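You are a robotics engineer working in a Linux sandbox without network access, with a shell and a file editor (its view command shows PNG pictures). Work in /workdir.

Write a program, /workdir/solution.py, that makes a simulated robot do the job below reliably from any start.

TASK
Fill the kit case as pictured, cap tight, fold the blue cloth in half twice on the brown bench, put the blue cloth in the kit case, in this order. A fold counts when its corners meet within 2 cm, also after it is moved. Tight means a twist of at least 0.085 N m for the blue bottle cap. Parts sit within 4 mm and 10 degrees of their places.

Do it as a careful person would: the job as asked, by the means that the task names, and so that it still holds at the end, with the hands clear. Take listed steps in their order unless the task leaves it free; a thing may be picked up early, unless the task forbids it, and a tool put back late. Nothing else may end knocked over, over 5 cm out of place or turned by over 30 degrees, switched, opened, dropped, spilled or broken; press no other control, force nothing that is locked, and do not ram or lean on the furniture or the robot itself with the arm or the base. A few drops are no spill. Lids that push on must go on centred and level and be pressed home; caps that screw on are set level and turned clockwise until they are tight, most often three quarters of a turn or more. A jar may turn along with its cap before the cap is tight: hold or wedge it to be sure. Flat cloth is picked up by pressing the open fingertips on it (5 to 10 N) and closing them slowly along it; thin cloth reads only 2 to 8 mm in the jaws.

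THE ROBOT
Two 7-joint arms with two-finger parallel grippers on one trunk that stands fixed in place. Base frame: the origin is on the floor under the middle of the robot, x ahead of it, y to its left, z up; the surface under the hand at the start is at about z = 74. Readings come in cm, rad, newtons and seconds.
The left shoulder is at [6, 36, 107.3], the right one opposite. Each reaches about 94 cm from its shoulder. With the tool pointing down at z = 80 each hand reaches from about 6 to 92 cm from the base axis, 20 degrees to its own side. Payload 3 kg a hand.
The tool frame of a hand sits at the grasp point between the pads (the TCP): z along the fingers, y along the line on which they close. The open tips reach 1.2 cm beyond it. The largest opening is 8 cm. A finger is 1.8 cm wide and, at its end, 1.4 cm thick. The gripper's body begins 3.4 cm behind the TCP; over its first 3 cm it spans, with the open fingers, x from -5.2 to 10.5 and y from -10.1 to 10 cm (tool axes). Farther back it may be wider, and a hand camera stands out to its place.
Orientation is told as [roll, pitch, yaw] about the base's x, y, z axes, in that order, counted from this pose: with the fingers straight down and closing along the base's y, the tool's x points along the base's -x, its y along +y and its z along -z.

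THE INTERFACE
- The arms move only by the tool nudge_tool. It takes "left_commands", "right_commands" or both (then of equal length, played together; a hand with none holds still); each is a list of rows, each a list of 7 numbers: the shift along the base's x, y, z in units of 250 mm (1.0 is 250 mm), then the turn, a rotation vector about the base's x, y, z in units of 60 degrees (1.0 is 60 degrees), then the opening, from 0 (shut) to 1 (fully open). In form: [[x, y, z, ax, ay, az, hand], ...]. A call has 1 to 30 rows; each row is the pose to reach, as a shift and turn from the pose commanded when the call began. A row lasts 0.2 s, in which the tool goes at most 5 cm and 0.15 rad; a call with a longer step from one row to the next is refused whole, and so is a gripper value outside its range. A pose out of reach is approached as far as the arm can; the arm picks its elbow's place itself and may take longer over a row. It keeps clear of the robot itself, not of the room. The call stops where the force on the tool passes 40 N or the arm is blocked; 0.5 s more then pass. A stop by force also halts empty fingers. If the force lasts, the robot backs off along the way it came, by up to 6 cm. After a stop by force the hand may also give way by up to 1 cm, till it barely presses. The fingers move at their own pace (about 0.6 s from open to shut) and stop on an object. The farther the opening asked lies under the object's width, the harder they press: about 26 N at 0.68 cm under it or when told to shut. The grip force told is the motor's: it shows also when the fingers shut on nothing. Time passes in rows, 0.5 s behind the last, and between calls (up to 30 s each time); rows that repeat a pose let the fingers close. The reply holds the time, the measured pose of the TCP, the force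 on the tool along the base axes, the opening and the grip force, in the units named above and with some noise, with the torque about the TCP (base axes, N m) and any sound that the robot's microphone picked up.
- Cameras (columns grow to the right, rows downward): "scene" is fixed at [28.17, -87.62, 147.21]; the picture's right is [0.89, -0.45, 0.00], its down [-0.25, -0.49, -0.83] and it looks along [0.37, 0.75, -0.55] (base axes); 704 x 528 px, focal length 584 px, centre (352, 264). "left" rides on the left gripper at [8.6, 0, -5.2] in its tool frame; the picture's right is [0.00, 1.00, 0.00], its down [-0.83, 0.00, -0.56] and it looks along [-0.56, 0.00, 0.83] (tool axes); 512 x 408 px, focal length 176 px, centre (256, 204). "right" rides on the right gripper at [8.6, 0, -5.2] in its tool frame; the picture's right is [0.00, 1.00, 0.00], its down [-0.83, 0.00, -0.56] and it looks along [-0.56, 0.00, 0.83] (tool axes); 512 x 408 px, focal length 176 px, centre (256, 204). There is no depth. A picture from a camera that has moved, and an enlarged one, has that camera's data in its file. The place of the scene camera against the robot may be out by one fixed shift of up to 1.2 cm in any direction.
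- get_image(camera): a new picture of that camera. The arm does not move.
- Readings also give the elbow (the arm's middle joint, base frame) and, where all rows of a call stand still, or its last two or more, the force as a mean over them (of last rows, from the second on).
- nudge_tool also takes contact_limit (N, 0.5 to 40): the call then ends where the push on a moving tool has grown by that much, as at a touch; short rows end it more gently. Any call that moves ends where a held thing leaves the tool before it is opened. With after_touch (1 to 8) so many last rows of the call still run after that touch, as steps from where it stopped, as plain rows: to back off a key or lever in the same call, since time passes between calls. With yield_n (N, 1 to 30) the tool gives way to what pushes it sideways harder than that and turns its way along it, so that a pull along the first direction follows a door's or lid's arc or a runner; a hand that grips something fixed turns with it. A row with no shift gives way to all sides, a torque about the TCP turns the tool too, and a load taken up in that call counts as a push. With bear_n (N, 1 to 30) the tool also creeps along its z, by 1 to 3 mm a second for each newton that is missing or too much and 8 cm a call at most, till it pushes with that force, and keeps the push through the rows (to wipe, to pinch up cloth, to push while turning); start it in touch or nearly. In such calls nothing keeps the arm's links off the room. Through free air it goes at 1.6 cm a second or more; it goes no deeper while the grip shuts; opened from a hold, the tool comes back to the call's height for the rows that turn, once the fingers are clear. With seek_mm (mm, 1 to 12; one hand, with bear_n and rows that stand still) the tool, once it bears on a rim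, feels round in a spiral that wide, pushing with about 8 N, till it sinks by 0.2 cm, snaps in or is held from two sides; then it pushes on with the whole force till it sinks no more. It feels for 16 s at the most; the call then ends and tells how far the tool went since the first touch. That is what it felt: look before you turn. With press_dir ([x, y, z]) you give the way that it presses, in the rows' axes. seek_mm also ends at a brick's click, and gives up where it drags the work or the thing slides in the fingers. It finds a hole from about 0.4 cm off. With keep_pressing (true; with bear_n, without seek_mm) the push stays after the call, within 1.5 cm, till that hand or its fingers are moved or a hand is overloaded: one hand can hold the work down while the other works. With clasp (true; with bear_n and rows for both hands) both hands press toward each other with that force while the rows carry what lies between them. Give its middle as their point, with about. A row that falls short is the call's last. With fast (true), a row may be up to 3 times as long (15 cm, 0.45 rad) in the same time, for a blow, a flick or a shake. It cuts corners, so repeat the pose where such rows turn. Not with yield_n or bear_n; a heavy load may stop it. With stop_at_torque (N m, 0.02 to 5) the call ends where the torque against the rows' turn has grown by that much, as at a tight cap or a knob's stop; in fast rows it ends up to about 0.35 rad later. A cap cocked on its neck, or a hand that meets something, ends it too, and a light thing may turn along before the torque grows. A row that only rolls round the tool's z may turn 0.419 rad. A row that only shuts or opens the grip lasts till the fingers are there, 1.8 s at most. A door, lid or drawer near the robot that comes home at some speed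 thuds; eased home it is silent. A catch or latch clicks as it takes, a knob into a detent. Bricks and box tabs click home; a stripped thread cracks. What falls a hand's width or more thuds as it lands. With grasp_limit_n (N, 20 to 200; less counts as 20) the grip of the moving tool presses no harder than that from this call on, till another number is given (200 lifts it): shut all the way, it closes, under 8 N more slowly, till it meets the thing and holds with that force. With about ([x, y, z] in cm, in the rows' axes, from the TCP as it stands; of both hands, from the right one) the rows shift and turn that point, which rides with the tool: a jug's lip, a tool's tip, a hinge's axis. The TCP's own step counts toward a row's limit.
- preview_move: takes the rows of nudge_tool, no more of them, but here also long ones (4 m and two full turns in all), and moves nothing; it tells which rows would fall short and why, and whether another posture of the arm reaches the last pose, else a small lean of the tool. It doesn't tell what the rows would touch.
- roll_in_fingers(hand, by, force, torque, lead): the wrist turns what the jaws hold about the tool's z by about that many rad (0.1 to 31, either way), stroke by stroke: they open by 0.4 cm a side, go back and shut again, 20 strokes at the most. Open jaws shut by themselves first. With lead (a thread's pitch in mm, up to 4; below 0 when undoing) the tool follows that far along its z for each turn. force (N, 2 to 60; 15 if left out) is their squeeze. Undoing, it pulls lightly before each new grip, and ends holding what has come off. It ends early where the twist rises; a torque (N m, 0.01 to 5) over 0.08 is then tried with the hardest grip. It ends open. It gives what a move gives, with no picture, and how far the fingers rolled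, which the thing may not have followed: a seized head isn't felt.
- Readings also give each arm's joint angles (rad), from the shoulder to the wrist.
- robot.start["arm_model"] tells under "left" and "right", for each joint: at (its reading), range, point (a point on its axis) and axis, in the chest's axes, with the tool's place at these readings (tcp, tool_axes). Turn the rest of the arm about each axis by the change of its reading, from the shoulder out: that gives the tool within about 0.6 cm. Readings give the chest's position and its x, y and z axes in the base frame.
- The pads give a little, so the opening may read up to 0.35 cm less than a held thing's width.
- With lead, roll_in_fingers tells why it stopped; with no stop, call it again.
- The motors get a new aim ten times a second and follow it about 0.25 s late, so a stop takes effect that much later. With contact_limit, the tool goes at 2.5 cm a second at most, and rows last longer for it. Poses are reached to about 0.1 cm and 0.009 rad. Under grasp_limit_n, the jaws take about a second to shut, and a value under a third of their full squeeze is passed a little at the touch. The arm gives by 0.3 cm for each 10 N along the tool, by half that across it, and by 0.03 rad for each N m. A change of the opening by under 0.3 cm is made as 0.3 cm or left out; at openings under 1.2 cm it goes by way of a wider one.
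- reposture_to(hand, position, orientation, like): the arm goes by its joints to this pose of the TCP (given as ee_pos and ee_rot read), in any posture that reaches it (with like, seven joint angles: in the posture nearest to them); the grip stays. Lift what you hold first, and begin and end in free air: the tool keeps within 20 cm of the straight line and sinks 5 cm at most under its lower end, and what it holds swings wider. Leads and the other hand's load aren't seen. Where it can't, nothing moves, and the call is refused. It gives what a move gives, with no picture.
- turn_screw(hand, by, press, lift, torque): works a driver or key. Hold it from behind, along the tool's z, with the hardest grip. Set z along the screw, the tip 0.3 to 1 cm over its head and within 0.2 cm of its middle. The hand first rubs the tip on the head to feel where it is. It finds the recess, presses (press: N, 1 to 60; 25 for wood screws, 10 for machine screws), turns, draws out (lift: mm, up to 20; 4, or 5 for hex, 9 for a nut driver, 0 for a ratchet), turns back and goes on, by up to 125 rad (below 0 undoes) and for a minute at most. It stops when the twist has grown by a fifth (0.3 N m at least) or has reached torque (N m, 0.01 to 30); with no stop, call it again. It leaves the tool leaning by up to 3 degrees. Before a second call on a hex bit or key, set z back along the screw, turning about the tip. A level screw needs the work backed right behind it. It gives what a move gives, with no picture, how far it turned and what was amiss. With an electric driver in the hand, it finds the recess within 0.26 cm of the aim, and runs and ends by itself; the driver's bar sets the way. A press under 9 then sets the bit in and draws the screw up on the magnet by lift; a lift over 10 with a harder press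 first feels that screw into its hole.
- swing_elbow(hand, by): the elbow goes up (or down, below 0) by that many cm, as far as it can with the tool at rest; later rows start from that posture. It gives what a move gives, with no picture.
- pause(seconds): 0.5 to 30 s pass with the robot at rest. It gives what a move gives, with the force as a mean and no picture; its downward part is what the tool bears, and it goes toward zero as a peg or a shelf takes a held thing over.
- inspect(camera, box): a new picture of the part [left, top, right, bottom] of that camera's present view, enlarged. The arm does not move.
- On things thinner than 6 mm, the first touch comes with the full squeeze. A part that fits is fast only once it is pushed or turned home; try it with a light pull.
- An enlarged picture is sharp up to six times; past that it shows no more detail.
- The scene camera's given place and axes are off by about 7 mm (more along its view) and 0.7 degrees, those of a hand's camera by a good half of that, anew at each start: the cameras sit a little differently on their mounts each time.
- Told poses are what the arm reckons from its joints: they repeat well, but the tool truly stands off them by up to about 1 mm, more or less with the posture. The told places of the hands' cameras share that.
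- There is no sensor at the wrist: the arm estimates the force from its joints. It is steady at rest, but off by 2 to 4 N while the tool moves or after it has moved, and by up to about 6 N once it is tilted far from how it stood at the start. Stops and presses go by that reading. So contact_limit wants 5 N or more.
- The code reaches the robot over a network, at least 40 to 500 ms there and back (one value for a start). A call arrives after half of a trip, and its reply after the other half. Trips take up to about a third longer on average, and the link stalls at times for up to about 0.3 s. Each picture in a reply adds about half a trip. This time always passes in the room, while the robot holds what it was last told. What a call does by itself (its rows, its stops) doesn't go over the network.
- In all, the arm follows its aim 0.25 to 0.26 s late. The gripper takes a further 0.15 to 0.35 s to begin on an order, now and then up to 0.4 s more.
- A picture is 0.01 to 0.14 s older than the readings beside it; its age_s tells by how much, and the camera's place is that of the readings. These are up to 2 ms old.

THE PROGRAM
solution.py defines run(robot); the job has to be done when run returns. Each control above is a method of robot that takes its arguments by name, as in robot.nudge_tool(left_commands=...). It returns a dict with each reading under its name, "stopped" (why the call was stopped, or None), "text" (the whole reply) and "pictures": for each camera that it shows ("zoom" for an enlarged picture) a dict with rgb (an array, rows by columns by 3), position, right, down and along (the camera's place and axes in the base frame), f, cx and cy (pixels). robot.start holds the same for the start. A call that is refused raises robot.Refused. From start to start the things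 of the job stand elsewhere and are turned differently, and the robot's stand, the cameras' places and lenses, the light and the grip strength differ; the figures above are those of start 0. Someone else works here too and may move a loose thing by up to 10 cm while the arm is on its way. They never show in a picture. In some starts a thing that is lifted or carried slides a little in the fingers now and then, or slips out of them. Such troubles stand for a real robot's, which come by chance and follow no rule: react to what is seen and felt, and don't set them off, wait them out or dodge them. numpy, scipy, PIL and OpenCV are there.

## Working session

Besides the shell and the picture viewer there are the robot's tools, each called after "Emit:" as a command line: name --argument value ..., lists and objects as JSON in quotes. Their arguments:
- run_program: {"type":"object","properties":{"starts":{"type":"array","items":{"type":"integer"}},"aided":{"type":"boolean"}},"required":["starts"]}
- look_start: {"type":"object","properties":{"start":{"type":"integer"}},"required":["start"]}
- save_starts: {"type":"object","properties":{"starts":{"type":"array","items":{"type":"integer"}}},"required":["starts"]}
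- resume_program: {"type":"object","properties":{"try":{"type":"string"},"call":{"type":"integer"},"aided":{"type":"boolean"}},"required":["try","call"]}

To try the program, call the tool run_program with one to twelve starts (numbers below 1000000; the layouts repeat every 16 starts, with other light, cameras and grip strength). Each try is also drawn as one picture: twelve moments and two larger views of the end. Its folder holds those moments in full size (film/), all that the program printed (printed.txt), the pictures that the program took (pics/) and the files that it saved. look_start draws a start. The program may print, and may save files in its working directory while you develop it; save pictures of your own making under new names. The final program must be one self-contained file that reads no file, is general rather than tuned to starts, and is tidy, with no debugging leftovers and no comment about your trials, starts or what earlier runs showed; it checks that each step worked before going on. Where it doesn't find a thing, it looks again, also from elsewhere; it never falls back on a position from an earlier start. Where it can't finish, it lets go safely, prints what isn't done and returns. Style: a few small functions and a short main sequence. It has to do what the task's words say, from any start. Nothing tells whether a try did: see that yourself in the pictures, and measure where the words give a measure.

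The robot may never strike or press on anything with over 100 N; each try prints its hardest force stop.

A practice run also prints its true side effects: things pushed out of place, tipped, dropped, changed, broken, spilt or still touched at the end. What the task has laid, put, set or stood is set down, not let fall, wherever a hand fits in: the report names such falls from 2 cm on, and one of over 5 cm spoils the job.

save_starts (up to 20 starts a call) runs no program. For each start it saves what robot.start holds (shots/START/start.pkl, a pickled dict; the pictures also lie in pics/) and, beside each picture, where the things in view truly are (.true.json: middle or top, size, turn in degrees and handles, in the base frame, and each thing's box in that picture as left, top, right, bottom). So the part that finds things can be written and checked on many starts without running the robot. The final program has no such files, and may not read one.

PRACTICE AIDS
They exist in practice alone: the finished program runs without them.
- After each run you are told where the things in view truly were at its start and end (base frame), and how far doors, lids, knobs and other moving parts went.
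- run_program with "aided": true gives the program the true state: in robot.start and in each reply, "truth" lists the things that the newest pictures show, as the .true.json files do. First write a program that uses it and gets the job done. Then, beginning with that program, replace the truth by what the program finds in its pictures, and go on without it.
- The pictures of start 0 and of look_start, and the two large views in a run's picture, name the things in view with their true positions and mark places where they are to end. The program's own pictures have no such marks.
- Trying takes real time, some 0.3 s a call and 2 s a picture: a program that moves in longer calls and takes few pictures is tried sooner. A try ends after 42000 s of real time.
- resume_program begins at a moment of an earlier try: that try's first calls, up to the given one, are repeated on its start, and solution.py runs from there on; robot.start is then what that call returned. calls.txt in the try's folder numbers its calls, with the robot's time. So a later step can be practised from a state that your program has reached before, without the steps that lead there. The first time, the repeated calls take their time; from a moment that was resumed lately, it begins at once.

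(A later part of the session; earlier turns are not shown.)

```bash
cd /workdir; cat src/d_kit.py
```

```text
# ---------------------------------------------------------------- finding the parts

PARTS = ("bottle", "cap", "pot", "lid", "brush")
HOLES = {"bottle": (6.5, 1.83), "pot": (-0.5, 2.0), "brush": (-7.0, 0.59)}  # place along the foam strip, radius
# Of each packed part: its hole, and a height over the case's floor at which a colour then shows.
PACKED = {"bottle": ("bottle", 7.2, "white"), "cap": ("bottle", 7.4, "navy"), "pot": ("pot", 4.3, "red"),
          "lid": ("pot", 4.6, "white"), "brush": ("brush", 3.0, "orange")}
REACH = 76.0      # from the shoulder, with the fingers down
LOW = 1.68        # least height of a slanting tool over the bench
MOUTHS = {"bottle": (4.55, 1.72, 0, "white"), "pot": (4.37, 1.7, 0, None)}  # the clearest edge of each in its hole
FEELERS = sorted(((0.07 * i, 0.09 * j) for i in range(-6, 7) for j in (0, 1, -1) if not j or abs(i) < 3),
                 key=lambda feeler: np.hypot(feeler[0], 2.5 * feeler[1]))


def clearance(name):
    """So high a part is carried that it drags on nothing, however far it slides in the fingers."""
    return max(THINGS[name].height - THINGS[name].grip + TIP + 0.4, 1.9)


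def box_gap(points, centre, yaw, back, front, half):
    """Signed distances from a rectangle that stands at centre and is turned by yaw."""
    along, across = (points - centre) @ way(yaw), (points - centre) @ way(yaw + 90)
    out = np.array([np.maximum(-back - along, along - front), abs(across) - half])
    return np.linalg.norm(np.maximum(out, 0), axis=0) + np.minimum(out.max(0), 0)


class Bench:
    """What has been seen on the bench."""

    def __init__(self, rig):
        self.rig = rig
        self.foam = None                 # latest sighting of the case's foam strip
        self.loose = dict.fromkeys(PARTS)  # places of the parts that are not yet in the case
        self.stand = None                # place of the brush's block
        self.blocked = []                # (place, yaw) with which the hand met something
        self.tall = np.empty((0, 3))     # points covered by the leaflet and other big pale things
        self.bare = np.empty((0, 3))     # points with bare bench all around

    def find_case(self):
        for x, y in ((46, -32), (62, -32), (32, -32), (46, -12), (46, -50), (54, -25)):
            self.rig.travel("right", at((x, y), 104), 0, 8)
            self.foam = spot(self.rig.look("right"), "foam")
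            if self.foam:
                return
        raise Failed("the kit case is not in sight")

    def measure_case(self):
        """Look at the foam strip from straight above."""
        self.rig.choose("right")
        for _ in range(4):
            before = self.foam
            self.rig.travel("right", at(before.place + 8 * way(before.yaw), 92), before.yaw, 8)
            self.foam = spot(self.rig.look("right"), "foam", before.place)
            if not self.foam:
                self.find_case()
            elif gap(self.foam.place, before.place) < 1:
                return
        raise Failed("the holes in the case cannot be made out")

    def hole(self, name):
        """The middle of the part's hole, on the case's floor."""
        return at(self.foam.place + HOLES[name][0] * way(self.foam.yaw + 90), FLOOR)

    def packed(self):
        return {name: self.hole(name) for name in HOLES if name not in self.loose}

    def level(self, name, place):
        """The height of what a loose part rests on at this place: the foam, the case's floor, its block or the bench."""
        for back, height in ((3, BENCH + THINGS["foam"].height), (23.7, FLOOR)):
            if box_gap(place, self.foam.place, self.foam.yaw, back, 3, 10.3) < 0:
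                return height
        return BENCH + 0.5 * (name == "brush" and self.stand is not None and gap(place, self.stand) < 2)

    def shows_packed(self, name):
        (hole, height, colour), view = PACKED[name], self.foam.view
        return np.mean(view.sample(view.masks[colour], self.hole(hole) + lathe((height, 0.3))) == 1) > 0.6

    def survey(self, hand, x, y):
        """Look down from a point given relative to the foam strip, and note what is there."""
        self.rig.travel(hand, within_reach(hand, at(self.foam.place + (x, y, 0), 104)), 0, 8)
        view, found = self.rig.look(hand), {}
        for name in self.loose:
            taken = [*found.values(), *self.packed().values()]
            fresh = [s for level in (BENCH, FLOOR, BENCH + THINGS["foam"].height)[:1 + 2 * (y < 20)] for s in sightings(view, name, level)
                     if self.level(None, s.place) == level and all(gap(s.place, p) > 2.5 for p in taken)]
            if fresh:
                found[name] = min(fresh, key=lambda s: s.error).place
        self.loose.update(found)
        if hand == "left":
            grid = np.stack(np.meshgrid(np.arange(15, 100.0), np.arange(-10, 70.0), BENCH, indexing="ij"), -1)[:, :, 0]
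            pale = np.uint8(view.sample(abs(view.warm) < 0.25, grid) == 1)
            brown = np.uint8(view.sample(view.brown, grid) == 1)
            self.tall = np.r_[self.tall, grid[cv2.morphologyEx(pale, cv2.MORPH_OPEN, np.ones((9, 9))) > 0]]
            self.bare = np.r_[self.bare, grid[cv2.erode(brown, np.ones((7, 7)), borderValue=0) > 0]]
        return found

    def search(self, name):
        for hand, x, y in (("left", -12, 58), ("left", 6, 58), ("left", -19, 42), ("left", -5, 36), ("left", -3, 72),
                           ("left", 14, 48), ("right", -14, 28), ("right", -12, 0), ("right", 2, 14), ("right", 2, -12)):
            self.rig.choose(hand)
            if name in self.survey(hand, x, y):
                return self.loose[name]
        raise Failed(f"the {name} is not in sight")

    def obstacles(self, name):
        """(points, radius, height) of everything but the named part."""
        things = [(p, THINGS[k].width / 2, THINGS[k].height + 0.5) for k, p in {**self.loose, **self.packed()}.items()
                  if k != name and p is not None]
        case = posed(np.array([(x, y, 0.0) for x in np.linspace(-22, 1.5, 9) for y in np.linspace(-9, 9, 7)]),
                     self.foam.place, self.foam.yaw)
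        return things + [(self.stand, 3.2, 2.5), (case, 2.3, RIM - BENCH), (self.tall, 0, 30)]

    def room(self, name, place, yaw):
        """The least gap between a hand that holds the part here and the things around."""
        thing, gaps = THINGS[name], [2.5]
        for points, radius, height in self.obstacles(name):
            boxes = [(1.2, 1.2, thing.width / 2 + 3.4)] * (height > thing.grip - 1.5)
            boxes += [(3.5, 3.5, 10.1), (10.5, 0, 3)] * (height > thing.grip + 3)
            gaps += [np.min(box_gap(points, place, yaw, *box), initial=9) - radius for box in boxes]
        return min(gaps)

    def best_yaw(self, hand, name, place):
        liked = azimuth(hand, place) + 20
        return max(liked + np.arange(-105, 121, 15), key=lambda yaw: self.room(name, place, yaw) - abs(yaw - liked) / 200
                   - 3 * sum(gap(p, place) < 2 and abs(y - yaw) < 20 for p, y in self.blocked))

    def free_place(self, name, hands, margin, reach=REACH):
        """A bare spot that these hands reach, if possible with this margin to things and to the bench's edge."""
        spots = np.unique(self.bare, axis=0)
        if not len(spots):
            raise Failed(f"there is no room to set the {name} down")
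        free = [cdist(spots, np.atleast_2d(points)).min(1, initial=99) - radius for points, radius, _ in self.obstacles(name)]
        merit = np.min(free, 0).clip(max=margin) + 0.2 * (spots[:, 0] - spots[:, 0].min()).clip(max=9)
        for hand in hands:
            away = np.linalg.norm((spots - shoulder(hand))[:, :2], axis=1)
            merit -= 5 * (away - reach + 1).clip(0) + (REACH + 29 - reach - away).clip(0) + away / 100
        return spots[merit.argmax()]

    def route(self, name, start, goal, yaws, free):
        """A way for the carried part's foot, as points and yaws: around other things rather than over them."""
        thing, routes, obstacles = THINGS[name], [], self.obstacles(name)[:-1]
        count, front = 3 + int(gap(start, goal) / 2 + abs(yaws[1] - yaws[0]) / 60), self.foam.place[0] - 24
        yaws, along = np.linspace(*yaws, count), np.linspace(0, 1, count)
        for share, aside in product((0.2, 0.4), (0, 5, -5, 10, -10, 15, -15)):
            points = start + np.outer(along, goal - start)
            points += np.outer(np.interp(along, (0, share, 1), (0, aside, 0)), way(bearing(goal - start) + 90))
            heights = np.full(count, free)
            for (k, point), (others, radius, height) in product(enumerate(points), obstacles):
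                for box, need in (((3.5, 3.5, thing.width / 2 + 3), height + (free if height <= 3 else 1.9)),
                                  ((5, 5, 12), height - thing.grip - 2.4), ((12, 0, 5), height - thing.grip - 2.4)):
                    if need > heights[k] and box_gap(others, point, yaws[k], *box).min() < radius:
                        heights[k] = need
            astray = abs(points[:, 0] - points[:, 0].clip(min(front, start[0], goal[0]), max(start[0], goal[0]))).max()
            points[:, 2] = [BENCH + (heights - 1.5 * abs(np.arange(count) - k)).max() for k in range(count)]
            routes.append((points[:, 2].sum() + 0.3 * abs(aside) + 50 * astray, points))
        return [points for _, points in sorted(routes, key=lambda route: route[0])], yaws

    def locate(self, hand, name):
        """Hover over the part and measure it; gives the sighting and the yaw to take it with, or None."""
        place, yaw = self.loose[name], self.best_yaw(hand, name, self.loose[name])
        middle, swings = place + 0.6 * THINGS[name].height * Z, [0, -70, 70]
        for _ in range(6):
            least = azimuth(hand, place) - 90
            self.rig.travel(hand, within_reach(hand, at(middle + 3 * way(yaw), HOVER)), np.clip(yaw + swings[0], least, least + 240), 8)
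            view = self.rig.look(hand, middle, 12 if swings[0] else 8)
            seen = spot(view, name, place, self.level(name, place))
            if not seen:
                swings.pop(0)
                if swings:
                    continue
                break
            self.loose[name], place, before = seen.place, seen.place, middle
            middle = place + 0.6 * THINGS[name].height * (way(seen.yaw) if seen.lying else Z)
            yaw = least + (seen.yaw - least) % 180 if seen.lying else self.best_yaw(hand, name, place)
            if gap(middle, before) < 1.5:
                on_cloth = np.mean(view.sample(view.masks["blue"], place + lathe((0, 3))) == 1) > 0.4
                return seen._replace(place=place + 0.15 * on_cloth * Z), yaw
        self.loose[name] = None
        return None


# ---------------------------------------------------------------- handling the parts

def keep(rig, hand, name):
    if not 0.4 * THINGS[name].width < rig.width(hand) < THINGS[name].width + 0.45 or "left the tool" in (rig.state["stopped"] or ""):
        raise Slipped(f"the {name} is not in the fingers")


def lower(rig, hand, z):
    """Go straight down to z or till something is touched; gives the height reached."""
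    rig.go(hand, at(rig.aim[hand][0], z), step=0.25, contact_limit=6)
    return rig.pose(hand)[0][2]


def grasp(bench, hand, name, seen, yaw):
    """Shut the fingers on the part; gives its foot relative to the tool, in tool axes."""
    rig, thing = bench.rig, THINGS[name]
    goal = seen.place + (thing.grip * way(seen.yaw) + max(thing.width / 2, 1.35) * Z if seen.lying else thing.grip * Z)
    rig.travel(hand, at(goal, HOVER - 2), yaw, thing.width + 2)
    if rig.go(hand, goal + 0.2 * Z, contact_limit=8):
        bench.blocked.append((seen.place, yaw))
        raise Slipped(f"the hand cannot get at the {name}")
    rig.settle(hand, goal, facing(yaw))
    rig.go(hand, opening=0)
    keep(rig, hand, name)
    position, rotation = rig.pose(hand)
    return rotation.inv().apply(seen.place - position) * (1, 0, 1)


def carry(bench, hand, name, foot, place, yaw, free):
    """Carry the held part, with this much free under it, till its foot is over the place."""
    rig, goal = bench.rig, place - facing(yaw).apply(foot) + free * Z
    start = rig.aim[hand][0]
    routes, yaws = bench.route(name, start, goal, (rig.yaw(hand), yaw), free)
    reached = [gap(p, shoulder(hand)) for p in (start, goal)]
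    points = min(routes, key=lambda route: not all(min(32, *reached) - 0.1 < gap(p, shoulder(hand)) < max(REACH, *reached) + 0.1 for p in route))
    points = points + foot[2] * Z
    lift = [(p, None, 0) for p in (start + 0.4 * Z, at(start, max(points[0, 2], start[2] + 0.4)))]
    stopped = rig.move({hand: lift + [(p, facing(y), 0) for p, y in zip(points[1:], yaws[1:])]}, step=2.6)
    keep(rig, hand, name)
    if "force" in stopped:
        raise Slipped(f"the way of the {name} is blocked")
    rig.settle(hand, goal, facing(yaw))
    keep(rig, hand, name)


def check_hold(rig, hand, name, foot):
    """Look at the held part; gives the picture, the way from the tool to the part's foot, and its tilt if it shows."""
    position, rotation = rig.pose(hand)
    view = rig.look(hand, position - 2.5 * Z, 8)
    seen, tilt = see_held(view, name, position, position + rotation.apply(foot))
    return view, seen - position, tilt


def unload(rig, hand):
    """Draw back from a press till the hand barely touches."""
    rig.go(hand, rig.aim[hand][0] + 0.033 * max(rig.state[hand + "_contact_force"][2], 0) * Z)
    rig.sync(hand)


def let_go(rig, hand, name):
    """Open gently, back out along the fingers and rise."""
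    width = THINGS[name].width
    rig.move({hand: [(None, None, width + more) for more in (-0.2, 0.3, 0.8, 1.5, 2)]})
    rig.sync(hand)
    clear = rig.aim[hand][0] - 5 * rig.aim[hand][1].apply(Z)
    rig.move({hand: [(clear, None, None), (at(clear, HOVER), None, None)]}, step=2)


def set_down(bench, hand, name, foot):
    """Stand the held part on a free spot that both hands reach, righting it if it has swung in the fingers."""
    rig, place = bench.rig, bench.free_place(name, SIDE, 8)
    yaw = bench.best_yaw(hand, name, place)
    carry(bench, hand, name, foot, place, yaw, clearance(name))
    _, down, tilt = check_hold(rig, hand, name, foot)
    righting = pitch(way(yaw), np.clip(tilt, -25, 25) if tilt and abs(tilt) > 3.5 and name in HOLES else 0)
    goal = place - righting.apply(down)
    rig.go(hand, goal + 0.8 * Z, righting * facing(yaw), step=1)
    lower(rig, hand, goal[2] - 0.1)
    keep(rig, hand, name)
    let_go(rig, hand, name)
    bench.loose[name] = place


def quarter_turn(rig, hand, name, grip, yaw, toward, rest):
    """Take the part aslant and swing it so that its side toward the yaw (1) or away from it (-1) comes up."""
    first, sweep = 51 if toward > 0 else -32, np.interp(rest, (LOW, 2.4), (83, 90))
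    level, slant, swung = (pitch(way(yaw), angle) * facing(yaw) for angle in (0, first, first - toward * sweep))
    rig.go(hand, opening=THINGS[name].width + 0.8, rows=3, hold=1)
    rig.move({hand: [(rig.aim[hand][0] + 0.2 * Z, level, None), (grip + 0.2 * Z, level, None), (None, slant, None)]}, step=1)
    rig.settle(hand, grip, slant)
    rig.go(hand, opening=0)
    rig.move({hand: [(grip + Z, slant, 0), (at(grip, BENCH + rest + 1.2), level, 0), (None, swung, 0)]}, step=1.5)
    keep(rig, hand, name)
    rig.go(hand, at(grip, BENCH + max(rest - 0.4 * (rest > 3), LOW)), step=0.12, contact_limit=6)


def stand_up(bench, hand, name, seen, yaw):
    """Lay a fallen part in a clear spot and swing it upright, by way of its side if it is upside down."""
    rig, thing = bench.rig, THINGS[name]
    place, below = bench.free_place(name, [hand], 14, reach=64), grasp(bench, hand, name, seen, yaw) * Z
    toward = np.sign(way(yaw) @ way(seen.yaw)) if seen.lying else 1
    yaw, axis = azimuth(hand, place) - 90, max(thing.width / 2, LOW)
    carry(bench, hand, name, below, place, yaw, 2.5)
    lower(rig, hand, BENCH + below[2])
    if not seen.lying:
        high = max(thing.height / 2, LOW)
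        quarter_turn(rig, hand, name, place + high * Z, yaw, 1, max(thing.width / 2 + 0.2, LOW))
        place = place + (high - thing.height + thing.grip) * way(yaw)
    quarter_turn(rig, hand, name, place + axis * Z, yaw, toward, max(thing.grip, LOW))
    let_go(rig, hand, name)
    bench.loose[name] = place


def fetch(bench, name):
    """Get the part upright into the right hand; gives its foot in tool axes."""
    fallen = False
    for _ in range(8):
        place = bench.search(name) if bench.loose[name] is None else bench.loose[name]
        reach = REACH + 4 * (gap(place, shoulder("left")) < 31)
        use_left = gap(place, shoulder("right")) > reach or fallen and 31 < gap(place, shoulder("left")) < REACH - 6
        hand = "left" if use_left else "right"
        bench.rig.choose(hand)
        seen, yaw = bench.locate(hand, name) or (None, None)
        if seen is None:
            continue
        askew = seen.lying or upside_down(name, seen)
        if askew and (use_left or fallen):
            stand_up(bench, hand, name, seen, yaw)
        elif use_left:
            set_down(bench, hand, name, grasp(bench, hand, name, seen, yaw))
        elif not askew and gap(seen.place, shoulder(hand)) < reach + 1:
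            return grasp(bench, hand, name, seen, yaw)
        fallen = askew and not (use_left or fallen)
    raise Failed(f"the {name} could not be picked up")


def seat(bench, name, foot, base, edge, height, depth):
    """Set the held part into or onto the thing with this edge, feeling around at this height till it sinks by depth."""
    rig, yaw = bench.rig, bench.foam.yaw + 90
    carry(bench, "right", name, foot, base + height * Z, yaw, clearance(name))
    for feelers in (FEELERS[:7], FEELERS):
        view, down, tilt = check_hold(rig, "right", name, foot)
        base, clearly = see_seat(view, [edge], base)
        if tilt is None or abs(tilt) > (5 if name in HOLES else 12) or clearly < 0.25:
            break
        middle = base + height * Z - down
        for along, across in feelers:
            point = middle + along * way(yaw) + across * way(yaw + 90) + 0.5 * Z
            if rig.go("right", point, facing(yaw), contact_limit=8):
                break
            rig.settle("right", point, facing(yaw))
            reached = lower(rig, "right", middle[2] - depth - 0.5)
            keep(rig, "right", name)
            if reached < middle[2] - 0.6 * depth:
                return True
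            rig.go("right", point)
        rig.go("right", rig.aim["right"][0] + 1.5 * Z)
    return False


def insert(bench, name, foot):
    """Stand the bottle, the pot or the brush in its hole."""
    depth = BENCH + THINGS["foam"].height - FLOOR
    return seat(bench, name, foot, bench.hole(name), (depth, HOLES[name][1], 0, None), depth, depth)


def put_on(bench, name, foot, depth):
    """Set the cap on the bottle or the lid on the pot."""
    jar = PACKED[name][0]
    return seat(bench, name, foot, bench.hole(jar), MOUTHS[jar], THINGS[jar].height, depth)


def tight(rig):
    """Does the pressed cap resist a short turn with well over the twist asked for?"""
    return "torque" in rig.go("right", None, spin(Z, -6) * rig.aim["right"][1], rows=3, bear_n=22, stop_at_torque=0.13)


def screw_on(bench, name, foot):
    """Turn the cap home in strokes, pressing down so that the bottle does not turn along."""
    rig = bench.rig
    if not put_on(bench, name, foot, 0.9):
        return False
    start = at(rig.pose("right")[0], FLOOR + THINGS["bottle"].height + 0.4)
    for stroke in range(7):
        if stroke:
            rig.move({"right": [(None, facing(yaw), 4) for yaw in (35, 140)]}, turn=0.145)
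            rig.settle("right", start - min(0.15 * stroke, 0.4) * Z, facing(140))
            rig.go("right", opening=0)
        rig.move({"right": [(None, None, 0)] * 4 + [(None, facing(yaw), 0) for yaw in (35, -70)]}, turn=0.145, bear_n=20)
        keep(rig, "right", name)
        done = stroke >= 2 and tight(rig) and tight(rig)
        unload(rig, "right")
        if done:
            return True
        rig.go("right", opening=4)
    raise Failed("the cap is not tight")


def press_on(bench, name, foot):
    """Press the lid onto the pot till it clicks."""
    rig = bench.rig
    rig.sounds = ""
    if not put_on(bench, name, foot, 0.55):
        return False
    for force in (28, 30):
        if "snap" not in rig.sounds and "click" not in rig.sounds:
            rig.go("right", rows=12, bear_n=force)
            unload(rig, "right")
    return "snap" in rig.sounds or "click" in rig.sounds


def retake(bench, name):
    """Take up a part that has come to its place by a slip, so as to set it properly."""
    jar = PACKED[name][0]
    place = bench.hole(jar) + (name != jar) * (THINGS[jar].height - THINGS[name].height / 2) * Z
    return grasp(bench, "right", name, Sighting(0, place, 0, False, None, None), bench.foam.yaw + 90)


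def pack(bench, name, put_home):
    """Fetch a part and put it home; after a slip, find it again and start over."""
    take = fetch
    for _ in range(10):
        try:
            foot = take(bench, name)
            home = put_home(bench, name, foot)
            if home:
                let_go(bench.rig, "right", name)
                bench.loose[name] = None
            else:
                set_down(bench, "right", name, foot)
        except Slipped as trouble:
            print(f"Trying again: {trouble}.")
            bench.rig.withdraw()
            home, bench.loose[name] = False, None
        bench.measure_case()
        take = retake if bench.shows_packed(name) else fetch
        if home and take is retake:
            del bench.loose[name]
            return
    raise Failed(f"the {name} is not in its place")


def look_around(rig):
    """Find the case and the parts, and true up both hand cameras on them."""
    bench = Bench(rig)
    rig.park("left")
    for _ in range(3):
        bench.find_case()
        if rig.calibrate("right", "foam", bench.foam.place, ((-90, 4, 100), (-90, 1, 90), (0, 8, 91), (90, 1, 90), (90, 4, 100))):
            break
    bench.measure_case()
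    rig.park("right")
    for _ in range(3):
        bench.survey("left", 6, 58)
        if rig.calibrate("left", "pot", bench.search("pot"), ((-45, -3, 97), (-90, 1, 91), (0, -6, 91), (90, 1, 91), (0, 6, 91))):
            break
    bench.stand = bench.search("brush")
    for name in PARTS:
        if bench.loose[name] is None:
            bench.search(name)
    return bench


def fill_case(bench):
    for name, finish in zip(PARTS, (insert, screw_on, insert, press_on, insert)):
        pack(bench, name, finish)
```

```bash
cd /workdir; diff dev/e_cloth_v5.py src/e_cloth.py; cat dev/b.sh dev/v.py dev/c.sh dev/k.sh
```

```text
7,8c7,8
< PINCHES = {1: (4.5, 0, 0.1), 2: (5, 0.12, 0.3), 4: (8, 0.2, 0.8)}
< P = dict(s2=8, ahead=5.3, skew=-2.6, side=0.6, more=0.6, lean3=12, far=1.0, s3=4.5, t3=0.7, jam=1.0)
---
> PINCHES = {1: (4.5, 0, 0.1), 2: (5, 0.12, 0.3), 4: (8, 0.45, 0.8)}
> P = dict(s2=8, ahead=5.3, skew=-2.6, side=0.5, more=-0.8, crease=0.3, gain=1.8, a=5.8, far=1.0, s3=4.5, t3=-1.2, out=0.7)
82c82
<         if not rig.move({hand: closing}, hold=3, contact_limit=14 + 40 * depth):
---
>         if not rig.move({hand: closing}, hold=3, contact_limit=min(14 + 40 * depth, 25)):
88a89,97
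> def unjam(rig, hand, thickness):
>     """While a kink holds the jaws farther apart than this, let it spring up and shut them a little higher."""
>     for _ in range(3):
>         if rig.width(hand) > thickness:
>             rig.go(hand, opening=rig.width(hand) + 0.5)
>             rig.go(hand, rig.aim[hand][0] + 0.35 * Z)
>             rig.go(hand, opening=0)
> 
> 
98,100c107
<         if rig.width(hand) > P['jam'] and span < 7:
<             rig.go(hand, *tips(pin - span / 2 * inward, 1, rotation, span), rows=3, hold=2)
<             pin = pinch(rig, hand, outside, inward, rotation, span + 1.2, depth + deeper)
---
>         unjam(rig, hand, 0.55 + 0.075 * layers)
164,173c171,180
< def fold_leftward(bench, middle):
<     """Take both layers at the right end and turn them over onto the left end."""
<     rig, cloth = bench.rig, survey_cloth(bench, middle, (CLOTH / 2, CLOTH), 0.3)
<     rig.choose("left")
<     ends = near_corners(bench, cloth)
<     v = unit(ends[0] - ends[1])
<     u = np.cross(v, Z)
<     hinge, near, rotation = sum(ends) / 2 + P['s2'] * u, ends[1] + P['s2'] * u, facing(bearing(u))
<     pin = catch(bench, "left", near, lambda rim: edge(rim, near, v) - 0.4 * v, v, pitch(v, -1.5) * rotation, 2)
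<     radius = gap(pin, hinge) - 0.5
---
> def crease_shortfall(bench, hinge, v):
>     """How far the crease still has to roll along v, as the right hand sees it."""
>     bench.rig.travel("right", at(hinge - 5.5 * v, 92), bearing(v), 8)
>     near = hinge - 5 * np.cross(v, Z)
>     return (near - edge(cloth_rim(bench, "right", height=0.3), near, v)) @ v + P['crease']
> 
> 
> def turn_over(bench, pin, hinge, v):
>     """Swing the pinched edge over the hinge, draw it on along v till the crease lies there, and let it unroll."""
>     rig, rotation, radius = bench.rig, facing(bearing(v) - 90), gap(pin, hinge) - 0.5
182c189,191
<     end = rig.aim["left"][0]
---
>     end = rig.aim["left"][0] + np.clip(P['gain'] * crease_shortfall(bench, hinge, v), 0, 4) * v
>     rig.go("left", end, step=0.5)
>     HOOK(bench, hinge, v)
184c193,205
<     rig.move({"left": [tips(end + out * v, height, rotation, 4) for out, height in ((4, 1.2), (4, 4), (0, 11))]}, step=1.2)
---
>     rig.move({"left": [tips(end + out * v, height, rotation, 4) for out, height in ((P['a'] - 1, 1.2), (P['a'] - 1, 4), (0, 11))]}, step=1.2)
> 
> 
> def fold_leftward(bench, middle):
>     """Take both layers at the right end and turn them over onto the left end."""
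>     rig, cloth = bench.rig, survey_cloth(bench, middle, (CLOTH / 2, CLOTH), 0.3)
>     rig.choose("left")
>     ends = near_corners(bench, cloth)
>     v = unit(ends[0] - ends[1])
>     u = np.cross(v, Z)
>     hinge, near = sum(ends) / 2 + P['s2'] * u, ends[1] + P['s2'] * u
>     pin = catch(bench, "left", near, lambda rim: edge(rim, near, v) - 0.4 * v, v, pitch(v, -1.5) * facing(bearing(u)), 2)
>     turn_over(bench, pin, hinge, v)
192c213,214
<     bench.rig.move({"right": [tips(point, height, facing(0), 1.5) for height in (7, 5, 4, 3, 2, 1.3, 0.8, 0.5, 0.35)]}, hold=3)
---
>     bench.rig.move({"right": [tips(point, height, facing(0), 1.5) for height in (7, 5, 4, 3, 2, 1.5)]})
>     bench.rig.go("right", *tips(point, 0.35, facing(0), 1.5), step=0.2, hold=2, contact_limit=8)
202c224
<     pin = catch(bench, "right", near, lambda rim: edge(rim, near, v) - 0.3 * v, v, pitch(v, P['t3']) * taken, 4)
---
>     pin = catch(bench, "right", near, lambda rim: edge(rim, near, v) - P['out'] * v, v, pitch(v, P['t3']) * taken, 4)
cd /workdir/src; cat a_head.py b_see.py c_rig.py d_kit.py e_cloth.py z_main.py ../dev/dbg.py ../dev/dbc.py $(for f in "$@"; do echo ../dev/$f.py; done) > ../solution.py; python3 -m py_compile ../solution.py

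VS = [dict(a=5.8), dict(a=6.6)]
def run(robot):
    rig = Rig(robot); bench = look_around(rig)
    v = VS[VAR % len(VS)]; P.update(v); print('variant', v); print('mounts', rig.mount['right'].round(3).tolist(), rig.mount['left'].round(3).tolist())
    PINCHES[2] = (P.get('a', 5), *PINCHES[2][1:])
    try: attempt(stow, bench, attempt(fold_leftward, bench, attempt(fold_toward_robot, bench)))
    except Failed as e: print('FAILED', e)
def _pk(r, b, h, near, aim, inward, rot, layers):
    if layers > 1: b.rig.look(h, r, 7)
    if layers == 4: S2('pinched')
wrap(None, 'catch', _pk)
CR = []
wrap(None, 'crease_shortfall', lambda r, *a: CR.append(r))
def HOOK(bench, hinge, v):
    crease_shortfall(bench, hinge, v); c = OC()[[3, 0, 1, 2]] - hinge
    print('crease #%d' % bench.rig.robot.n, np.array(CR), 'w', bench.rig.width('left'), 'v', c @ v, 'z', c[:, 2])
cd /workdir; date; python3 dev/d2.py $1 | cut -c1-200; grep -E "${2:-crease}|FAIL|STOP|Trying" runs/$1_*/log.txt | sed 's/runs.[0-9]*_start//; s/.log.txt:[0-9]*//; s/  */ /g' | cut -c1-130
cd /workdir; for d in $(ls -d runs/$1_* | sort -t t -k3 -n); do echo "== ${d##*start} seats $(grep -i '  seat' $d/log.txt | awk '{printf "%s ", $5}') shut $(grep '  shut' $d/log.txt | awk '{printf "%s ", $NF}')"; grep -vE '  shut|  seat|locate.*\] -?[0-9]* $' $d/log.txt | grep -E "${2:-.}" | cut -d' ' -f2- | cut -c1-${3:-140}; done
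```

```bash
cd /workdir; cp src/e_cloth.py dev/e_cloth_v6.py; cat dev/sub.py; cat dev/d2.py; cat dev/dbc.py; cat dev/dbg.py
```

```text
def sub(f, a, b):
    f='/workdir/'+f; s=open(f).read(); assert s.count(a)==1, (f, a, s.count(a)); open(f,'w').write(s.replace(a,b))
def between(f, a, b, new):
    f='/workdir/'+f; s=open(f).read(); i=s.index(a); j=s.index(b,i) if b else len(s); open(f,'w').write(s[:i]+new+s[j:])
import sys,glob,re,numpy as np
def P(l): 
    m=re.search(r' x (.*) y (.*) z (.*) top (\S+) .*SP (\S+)',l); return [np.array(g.split(),float) for g in m.groups()]
f=lambda a:' '.join('%d'%round(10*v) for v in a)
for run in sys.argv[1:]:
  rows=[]
  for d in glob.glob(f'/workdir/runs/{run}_*'):
    L=open(d+'/log.txt').read().split('\n'); v=''.join(l.split('variant')[1] for l in L if 'variant' in l).replace("'",'').replace(' ','')
    S=[l for l in L if ' SP ' in l]; C=[l for l in S if 'case' in l]; B=[l for l in S if 'fold2' in l]; Q=[l for l in S if 'pinched' in l]; sh=[l.split()[-1] for l in L if '  shut' in l]
    if not C or not B: rows.append(f"{v} {d.split('start')[1]} -- {sh}"); continue
    b,c=P(B[-1]),P(C[-1]); q=P(Q[-1]) if Q else b; k=[i for i,l in enumerate(L) if 'f1err' in l][0]; sh=[l.split()[-1] for l in L[k:] if '  shut' in l]
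    rows.append(f"{v} {d.split('start')[1]} B {f(b[0])}|{f(b[1])} ={b[4][0]} dP {f(q[0]-b[0])}|{f(q[1]-b[1])} C {f(c[0])}|{f(c[1])} ={c[4][0]} w{' '.join(sh)}")
  print('\n'.join(sorted(rows)))

def OC(): return np.array(TRUTH['cloth']['own_corners'])
def S2(tag, r=None):
    if 'cloth' not in TRUTH: return print(tag, r and r.size.round(1))
    t = TRUTH['cloth']; c = OC()[[3, 0, 1, 2]]; d = c[1:]-c[0]
    print(tag, 'x', *['%4.1f' % v for v in d[:, 0]], ' y', *['%4.1f' % v for v in d[:, 1]], ' z', *['%3.1f' % v for v in d[:, 2]], 'top %.1f' % (t['top_z']-74), r and r.size.round(1), 'SP %.1f' % cdist(c, c).max())
wrap(None, 'pinch', lambda r, rig, h, *a: print('  shut #%d' % rig.robot.n, h, rig.width(h)))
wrap(None, 'unjam', lambda r, rig, h, t: WJ[-1] > t and print('  shut #%d UNJAM' % rig.robot.n, 'u%s' % rig.width(h)), lambda rig, h, t: WJ.append(rig.width(h))); WJ = []
def _sv(r, b, near, size, h):
    if h == 0.3: print('f1err', *((OC()[0]-OC()[3]).round(1), (OC()[1]-OC()[2]).round(1)) if TRUTH else (), r.size.round(1))
    if h > 0.4: S2('case ' if h > 0.8 else 'fold2', r)
wrap(None, 'survey_cloth', _sv)
wrap(None, 'keep_cloth', None, lambda rig, *h: (rig.state['stopped'] or min(map(rig.width, h)) < 0.15) and print('keep #%d' % rig.robot.n, [rig.width(k) for k in h]))


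import os, builtins, functools
_log = open('log.txt', 'w'); TRUTH = {}; RIG = []
import re; VAR = int((re.findall(r'start(\d+)', os.getcwd()) or [0])[-1])//16
np.set_printoptions(precision=2, suppress=True, linewidth=200)
def print(*a): builtins.print('%.0f' % RIG[0].state['clock'] if RIG else '', *a, file=_log, flush=True)
def _note(r):
    for t in r.get('truth') or []:
        if 'centre' in t and t['name'] != 'brush block': TRUTH[t['name'].split()[-1]] = t
class Spy:
    def __init__(s, robot): s.r = robot; s.start = robot.start; s.Refused = robot.Refused; s.n = 0; _note(robot.start)
    def __getattr__(s, name):
        def call(**kw):
            r = getattr(s.r, name)(**kw); _note(r); s.n += 1
            st = r.get('stopped') or ''
            if st and 'as much as was asked' not in st and 'torque grew' not in st: print('STOP #%d' % s.n, st[:130])
            for l in r['text'].split('\n'):
                if l.startswith('heard') or 'out of reach' in l or 'seek_mm' in kw and ('felt' in l or 'sank' in l or 'seek' in l): print('  #%d' % s.n, l[:170])
            return r
        return call
_init = Rig.__init__
def _i(s, robot): _init(s, Spy(robot)); RIG.append(s)
Rig.__init__ = _i
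def wrap(owner, name, after=None, before=None):
    f = getattr(owner, name) if owner else globals()[name]
    def g(*a, **k):
        if before: before(*a)
        r = f(*a, **k)
        if after: after(r, *a)
        return r
    setattr(owner, name, g) if owner else globals().__setitem__(name, g)
def terr(n, p): return (p[:2]-TRUTH[n]['centre'][:2]) if n in TRUTH else p[:2]
def tstate(n): return '%s %s tilt %s yaw %s' % (n, TRUTH[n]['centre'], TRUTH[n]['tilt'], TRUTH[n]['yaw']) if n in TRUTH else n
HELD = {}
wrap(Rig, 'calibrate', lambda r, s, h, *a: r or print('CAL FAILED', h))
wrap(Bench, 'search', lambda r, s, n: TRUTH and np.abs(terr(n, r)).max() > 1 and print('search #%d' % s.rig.robot.n, n, terr(n, r)))
wrap(Bench, 'locate', lambda r, s, h, n: print('locate #%d' % s.rig.robot.n, h, n, *(('NONE', tstate(n)) if r is None else (terr(n, r[0].place), int(r[1]), 'LYING %.0f' % r[0].yaw if r[0].lying else ''))))
def _hold(r, rig, h, n, foot):
    p, R = rig.pose(h); d = R.inv().apply(r[1]) - foot
    if r[2] is None or abs(r[2]) > 3.5 or abs(d).max() > 0.29: print('  HOLD #%d' % rig.robot.n, n, d, r[2], *(('true', R.inv().apply(TRUTH[n]['centre']-p)+THINGS[n].height/2*Z-foot, TRUTH[n]['tilt']) if TRUTH else ()))
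wrap(None, 'check_hold', _hold)
LOWS = []; SEEN = []
wrap(None, 'lower', lambda r, *a: LOWS.append(r))
wrap(None, 'see_seat', lambda r, v, e, p: SEEN.append('%s %.2f' % ((r[0]-p)[:2], r[1])))
wrap(None, 'seat', lambda r, b, n, *a: print('  seat' if r and len(LOWS) < 4 else '  SEAT', n, r, len(LOWS), np.array(LOWS[-3:]), SEEN[-1]), lambda *a: LOWS.clear())
wrap(None, 'tight', lambda r, rig: r or print('  tight', r, rig.pose('right')[0]))
wrap(Bench, 'shows_packed', lambda r, s, n: r or print('  NOT PACKED', tstate(n)))
def _j(r, s, h):
    j = np.array(s.state[h + '_joint angles'])
    if max(abs(j[2]), abs(j[4])) > 0.7 and not np.allclose(HELD.get(h, 0), j, atol=.25): print('  JOINTS #%d' % s.robot.n, h, j); HELD[h] = j
```

```bash
cd /workdir; sh dev/c.sh 106 nothing; sh dev/c.sh 123 nothing;  sh dev/c.sh 132 nothing
```

```text
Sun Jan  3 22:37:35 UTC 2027
{jam:9} 0 B 12 6 5|5 3 1 =1.3 dP -1 -1 -2|0 0 -10 C 8 8 6|0 0 -11 =1.4 w0.48 0.72
{jam:9} 10 B 4 3 0|3 0 -4 =1.1 dP 0 0 1|0 0 -4 C 3 6 -1|1 0 -13 =1.5 w0.38 0.4
{jam:9} 12 -- ['0.22', '0.22', '1.13']
{jam:9} 13 B -3 -4 -2|4 5 -2 =1.0 dP -1 0 0|-1 -2 -7 C -8 -4 -2|-4 -5 -14 =1.5 w0.46 0.68
{jam:9} 16 B 6 3 2|5 0 -5 =1.3 dP 0 -1 0|1 2 -2 C 0 4 -1|1 0 -12 =1.3 w0.49 0.44
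{jam:9} 19 B 5 3 -1|-1 1 -5 =1.0 dP 0 1 -5|0 -1 -22 C 6 3 -9|0 -5 -41 =4.4 w0.5 0.5
{jam:9} 20 B 2 3 2|3 0 -4 =1.0 dP -1 -1 -2|1 1 -5 C 2 10 6|2 3 -9 =1.3 w0.44 0.65
{jam:9} 21 B 2 -1 -1|2 2 -1 =0.9 dP 0 0 0|0 0 -6 C -1 3 0|0 -1 -12 =1.4 w0.32 0.42
{jam:9} 26 B 3 -1 3|6 6 1 =0.9 dP 0 1 -1|-1 -1 -9 C -1 4 4|-3 -3 -16 =1.8 w0.34 0.49
{jam:9} 3 B 0 5 1|1 10 4 =1.3 dP 0 -2 -4|0 -1 -9 C 0 5 -2|0 2 -11 =1.5 w0.31 0.37
{jam:9} 4 B -3 0 0|0 8 3 =1.0 dP -1 -1 -3|0 -1 -9 C -1 1 -2|1 1 -11 =1.4 w0.44 0.37
{jam:9} 5 B -1 0 1|0 2 -4 =0.9 dP -1 0 0|1 1 -1 C -32 -19 -22|-57 -49 -60 =6.7 w0.56 1.2
12 FAILED the cloth does not lie as it should
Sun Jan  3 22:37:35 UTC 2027
{} 32 B 4 0 3|8 24 25 =2.5 dP 3 3 -3|6 5 -8 C 0 -7 -12|1 -33 -48 =5.0 w0.27 0.3
{} 35 B 6 7 -3|3 3 -3 =1.6 dP -1 -3 -7|0 -2 -14 C 6 9 5|-2 -3 -16 =1.8 w0.35 0.48
{} 36 B 11 3 8|8 20 28 =2.9 dP 0 0 -1|0 -1 0 C -9 -15 -17|-64 -52 -45 =6.5 w0.23 0.72
{} 37 B 7 2 0|5 7 4 =0.9 dP -1 -1 0|1 0 -6 C -3 -5 -7|-2 -3 -11 =1.4 w0.34 0.49
{} 42 B 2 5 39|6 32 -42 =9.1 dP 0 2 -35|0 2 65 C -1 -4 -9|1 30 15 =3.1 w1.15 u0.28 0.43
{} 44 B 4 -1 4|7 5 0 =1.0 dP 0 -1 -5|1 0 -7 C -9 -8 -6|-1 -3 -16 =1.9 w0.23 0.37
{} 45 B 3 3 9|7 9 9 =1.5 dP -1 -1 -6|0 0 -5 C -15 -14 -18|-65 -67 -68 =7.0 w0.96 u0.26 0.64
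{} 48 B 7 3 1|5 4 1 =1.0 dP -1 -1 -9|0 0 -9 C 0 0 -13|-1 -4 -17 =2.2 w0.35 0.48
{} 52 B 4 2 0|3 2 -2 =0.9 dP -2 -2 -5|1 0 -5 C 0 3 -8|-2 -4 -16 =1.8 w0.47 0.43
{} 53 B 19 2 3|10 7 5 =2.1 dP -2 -1 -4|0 0 -8 C 13 6 4|3 2 -9 =1.6 w0.83 u0.25 0.4
{} 60 B 7 0 2|5 16 18 =1.8 dP 0 0 -5|1 1 -11 C 12 9 5|2 15 3 =1.8 w1.02 u0.24 0.48
{} 61 B 0 7 15|11 9 4 =1.7 dP 0 -1 -6|0 1 -7 C -15 -3 1|-37 -32 -42 =4.2 w1.04 u0.23 0.36
37 STOP #83 stopped in row 13 (left hand): the force on the tool passed its limit at 56 N (the readings are from after the stop); 
53 STOP #90 stopped in row 2 (left hand): the force on the tool passed its limit at 40 N (the readings are from after the stop); t
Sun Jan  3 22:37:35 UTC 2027
{a:5.8} 32 B 12 19 13|4 7 -5 =2.3 dP 0 0 -4|0 -1 -4 C 7 14 7|-1 1 -12 =1.5 w0.27 0.34
{a:5.8} 35 B 6 10 -2|0 -5 -21 =2.5 dP -1 0 -8|1 2 -8 C 5 7 -10|0 -2 -34 =3.7 w0.27 0.78
{a:5.8} 36 B 11 5 -2|6 -16 -26 =3.5 dP -1 -3 -3|-1 -4 -7 C -1 2 -2|2 -30 -41 =4.3 w1.07 u0.26 0.41
{a:5.8} 42 B 2 6 8|2 2 -11 =1.7 dP -1 2 1|1 0 1 C 0 10 8|2 3 -10 =1.5 w0.99 u0.25 0.34
{a:5.8} 44 B 7 0 2|7 -3 -16 =2.4 dP -1 -1 -5|1 2 1 C 1 2 3|0 -16 -27 =2.9 w0.28 0.62
{a:5.8} 45 B 6 7 -1|3 -2 -18 =2.4 dP -3 -2 -8|2 2 -15 C -2 -9 -14|-2 -20 -49 =5.1 w0.26 0.45
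{a:6.6} 48 B 21 17 9|1 -14 -15 =3.2 dP -5 -1 -4|3 5 -3 C 12 12 4|1 -17 -27 =3.0 w0.32 0.46
{a:6.6} 51 B -6 3 0|2 2 -16 =2.4 dP 1 1 -3|6 6 2 C -13 -3 -9|-3 -1 -34 =3.6 w0.26 0.59
{a:6.6} 52 B -3 13 15|0 9 -5 =2.1 dP -1 -2 -4|1 0 -3 C -6 3 8|-1 2 -11 =1.9 w0.25 0.43
{a:6.6} 58 B 3 4 -2|0 -4 -10 =1.2 dP 1 0 0|2 1 -3 C 3 5 2|1 -14 -26 =2.7 w0.5 0.55
{a:6.6} 60 B 1 2 4|2 -7 -20 =2.5 dP 0 -1 -1|3 4 6 C -3 -4 -2|0 -13 -26 =2.8 w0.27 0.6
{a:6.6} 61 B -3 7 10|7 -6 -20 =3.3 dP 0 -1 -7|1 -1 -9 C -9 -1 4|1 -13 -38 =4.2 w0.31 0.38
48 STOP #87 stopped in row 2 (left hand): the force on the tool passed its limit at 44 N (the readings are from after the stop) (h
51 STOP #97 stopped in row 3 (left hand): the force on the tool passed its limit at 44 N (the readings are from after the stop) (h
60 STOP #88 stopped in row 2 (left hand): the force on the tool passed its limit at 40 N (the readings are from after the stop) (h
61 STOP #86 stopped in row 3 (left hand): the force on the tool passed its limit at 56 N (the readings are from after the stop) (h
61 STOP #90 stopped in row 2 (left hand): the force on the tool passed its limit at 47 N (the readings are from after the stop); t
```

```bash
cd /workdir; ls runs | sed 's/_.*//' | uniq -c | tail -45 | awk '{printf "%s:%s ", $2, $1}'; echo; for r in 098 099 100 106 123; do for d in runs/${r}_*; do [ -f $d/log.txt ] && echo "${d#runs/} $(grep -A3 f1err $d/log.txt | grep -E 'f1err|shut' | head -2 | cut -d' ' -f2- | tr '\n' ' ' | sed 's/  */ /g')"; done; done
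```

```text
088:1 089:1 090:1 091:1 092:12 093:1 094:1 095:1 096:1 097:12 098:1 099:1 100:12 101:1 102:1 103:1 104:1 105:1 106:12 107:4 108:1 109:1 110:1 111:1 112:1 113:1 114:1 115:1 116:1 117:1 118:1 119:1 120:1 121:1 122:1 123:12 124:1 125:1 126:1 127:1 128:1 129:1 130:1 131:1 132:12 
098_start0 
099_start0 
100_start272 f1err [16.3 31.2] shut #406 left 0.32 
100_start273 f1err [16. 30.9] shut #365 left 0.43 
100_start274 f1err [15.9 31.5] shut #462 left 1.09 
100_start275 f1err [16.3 31.1] shut #393 left 0.28 
100_start276 f1err [16. 31.] shut #324 left 0.35 
100_start277 f1err [16. 30.9] shut #302 left 0.34 
100_start278 
100_start279 f1err [16.1 31.1] shut #308 left 0.76 
100_start280 f1err [15.3 31.2] shut #281 left 0.3 
100_start281 f1err [16. 31.2] shut #321 left 0.33 
100_start282 f1err [15.5 31.2] shut #354 left 1.05 
100_start283 f1err [15.7 31.1] shut #323 left 0.38 
106_start0 f1err [1.8 0.5 0.2] [0.4 1.2 0.2] [16.1 31.1] shut #93 left 0.48 
106_start10 f1err [0.6 0.1 0. ] [0.6 0.8 0.1] [16.1 31.2] shut #79 left 0.38 
106_start12 f1err [0.2 0.2 0.2] [-0.3 0.9 0. ] [15.6 31.2] shut #77 left 1.13 
106_start13 f1err [0. 0.1 0.1] [0.2 0.6 0.1] [15.7 31. ] shut #81 left 0.46 
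106_start16 f1err [0.9 0.2 0. ] [0.4 1. 0.2] [16. 31.] shut #74 left 0.49 
106_start19 f1err [ 0.7 -0.1 0.2] [0.8 0.7 0.2] [16. 31.1] shut #84 left 0.5 
106_start20 f1err [0.5 0.2 0. ] [0.4 0.9 0.2] [15.9 30.9] shut #73 left 0.44 
106_start21 f1err [0.4 0.1 0.1] [0.5 0.7 0.2] [15.9 30.9] shut #77 left 0.32 
106_start26 f1err [0.7 0.2 0.2] [-0.1 0.9 0.1] [15.8 31.1] shut #80 left 0.34 
106_start3 f1err [0.2 0. 0.1] [0.8 0.6 0.2] [15.9 30.8] shut #84 left 0.31 
106_start4 f1err [-0.2 -0.1 0.1] [0.6 0.5 0.2] [15.9 31.1] shut #84 left 0.44 
106_start5 f1err [0.1 0. 0.2] [0.3 0.7 0.1] [15.9 31. ] shut #77 left 0.56 
123_start32 f1err [0.6 0.5 0.1] [-0.2 1.6 0. ] [15.8 31.3] shut #75 left 0.27 
123_start35 f1err [0.8 0.3 0.1] [0.7 1. 0.2] [16.2 31.1] shut #86 left 0.35 
123_start36 f1err [1.4 0.7 0.1] [0. 1.7 0.1] [16. 31.5] shut #83 left 0.23 
123_start37 f1err [0.9 0.5 0.1] [0.2 1.2 0.1] [15.9 31.2] shut #80 left 0.34 
123_start42 f1err [0.5 0.5 0.1] [-0.4 1.2 0. ] [15.8 31.3] shut #81 left 1.15 
123_start44 f1err [0.7 0.5 0.1] [-0.3 1.1 0. ] [15.6 31.2] shut #73 left 0.23 
123_start45 f1err [0.5 0.5 0.1] [-0.3 1.2 0. ] [15.7 31.4] shut #73 left 0.96 
123_start48 f1err [0.9 0.4 0.2] [0.4 1.2 0.1] [16. 31.] shut #77 left 0.35 
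123_start52 f1err [0.6 0.2 0.2] [0.8 0.9 0.3] [15.9 31. ] shut #86 left 0.47 
123_start53 f1err [2.1 0.9 0.2] [0.2 1.4 0.1] [16.2 31.6] shut #80 left 0.83 
123_start60 f1err [1. 0.5 0.1] [0.1 1.3 0.2] [15.9 31.4] shut #76 left 1.02 
123_start61 f1err [0.2 0.7 0.2] [-0.9 1.7 0. ] [15.5 31.5] shut #75 left 1.04 
```

```bash
cd /workdir; for s in 274 275 279 280 282; do echo == $s; grep -A12 f1err runs/100_start$s/log.txt | cut -c1-150; done; grep -h f1err runs/132_*/log.txt | sed 's/  */ /g'
```

```text
== 274
664 f1err [15.9 31.5]
689   shut #462 left 1.09
702   shut #468 left 1.16
723 fold2 [15.9 16.7]
740 fold2 [16.  16.7]
754   shut #488 right 0.37
770 case  [15.6 15.9]
770 The job is done.
== 275
693 f1err [16.3 31.1]
721   shut #393 left 0.28
743 fold2 [16.7 16. ]
763 fold2 [16.7 15.9]
778   shut #416 right 0.43
795 case  [15.8 15. ]
795 The job is done.
== 279
607 f1err [16.1 31.1]
636   shut #308 left 0.76
658 fold2 [16.4 15.8]
682 fold2 [16.5 15.8]
699   shut #329 right 0.41
725 case  [16.6 14.6]
725 The job is done.
== 280
542 f1err [15.3 31.2]
571   shut #281 left 0.3
593 fold2 [15.6 15.9]
609 fold2 [15.5 15.9]
624   shut #303 right 0.46
642 case  [15.3 14.7]
642 The job is done.
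== 282
633 f1err [15.5 31.2]
659   shut #354 left 1.05
672   shut #360 left 0.27
693 fold2 [15.6 15.6]
714 fold2 [15.6 15.6]
729   shut #380 right 0.35
745 case  [15.4 15.6]
745 The job is done.
154 f1err [1.6 0.3 0.3] [0.4 1.2 0.1] [16.1 31.1]
150 f1err [ 0.8 -0.1 0. ] [1.1 0.6 0.1] [16.1 31.2]
132 f1err [1.8 0.4 0.1] [0.5 0.9 0.1] [16. 31.]
146 f1err [0.3 0.2 0.8] [0.2 0.7 0.2] [15.8 31.1]
140 f1err [0.7 0.4 0.7] [-0.1 1.2 0. ] [15.8 31.4]
131 f1err [1. 0.3 0.2] [0.5 1. 0.1] [16. 31.2]
142 f1err [2.1 0. 0. ] [1.4 0.7 0.1] [16.3 31.2]
175 f1err [-0.6 0. 0. ] [-0.3 0.8 0. ] [15.4 31.2]
126 f1err [ 0. -0.2 0.1] [0.5 0.5 0.2] [15.9 30.8]
137 f1err [ 0.4 -0.2 0.2] [1. 0.7 0.2] [16.2 31.3]
134 f1err [0.3 0. 0.2] [0. 0.9 0.1] [15.6 31.2]
157 f1err [-0.1 0.4 0.1] [-0.8 1.4 0. ] [15.5 31.3]
```

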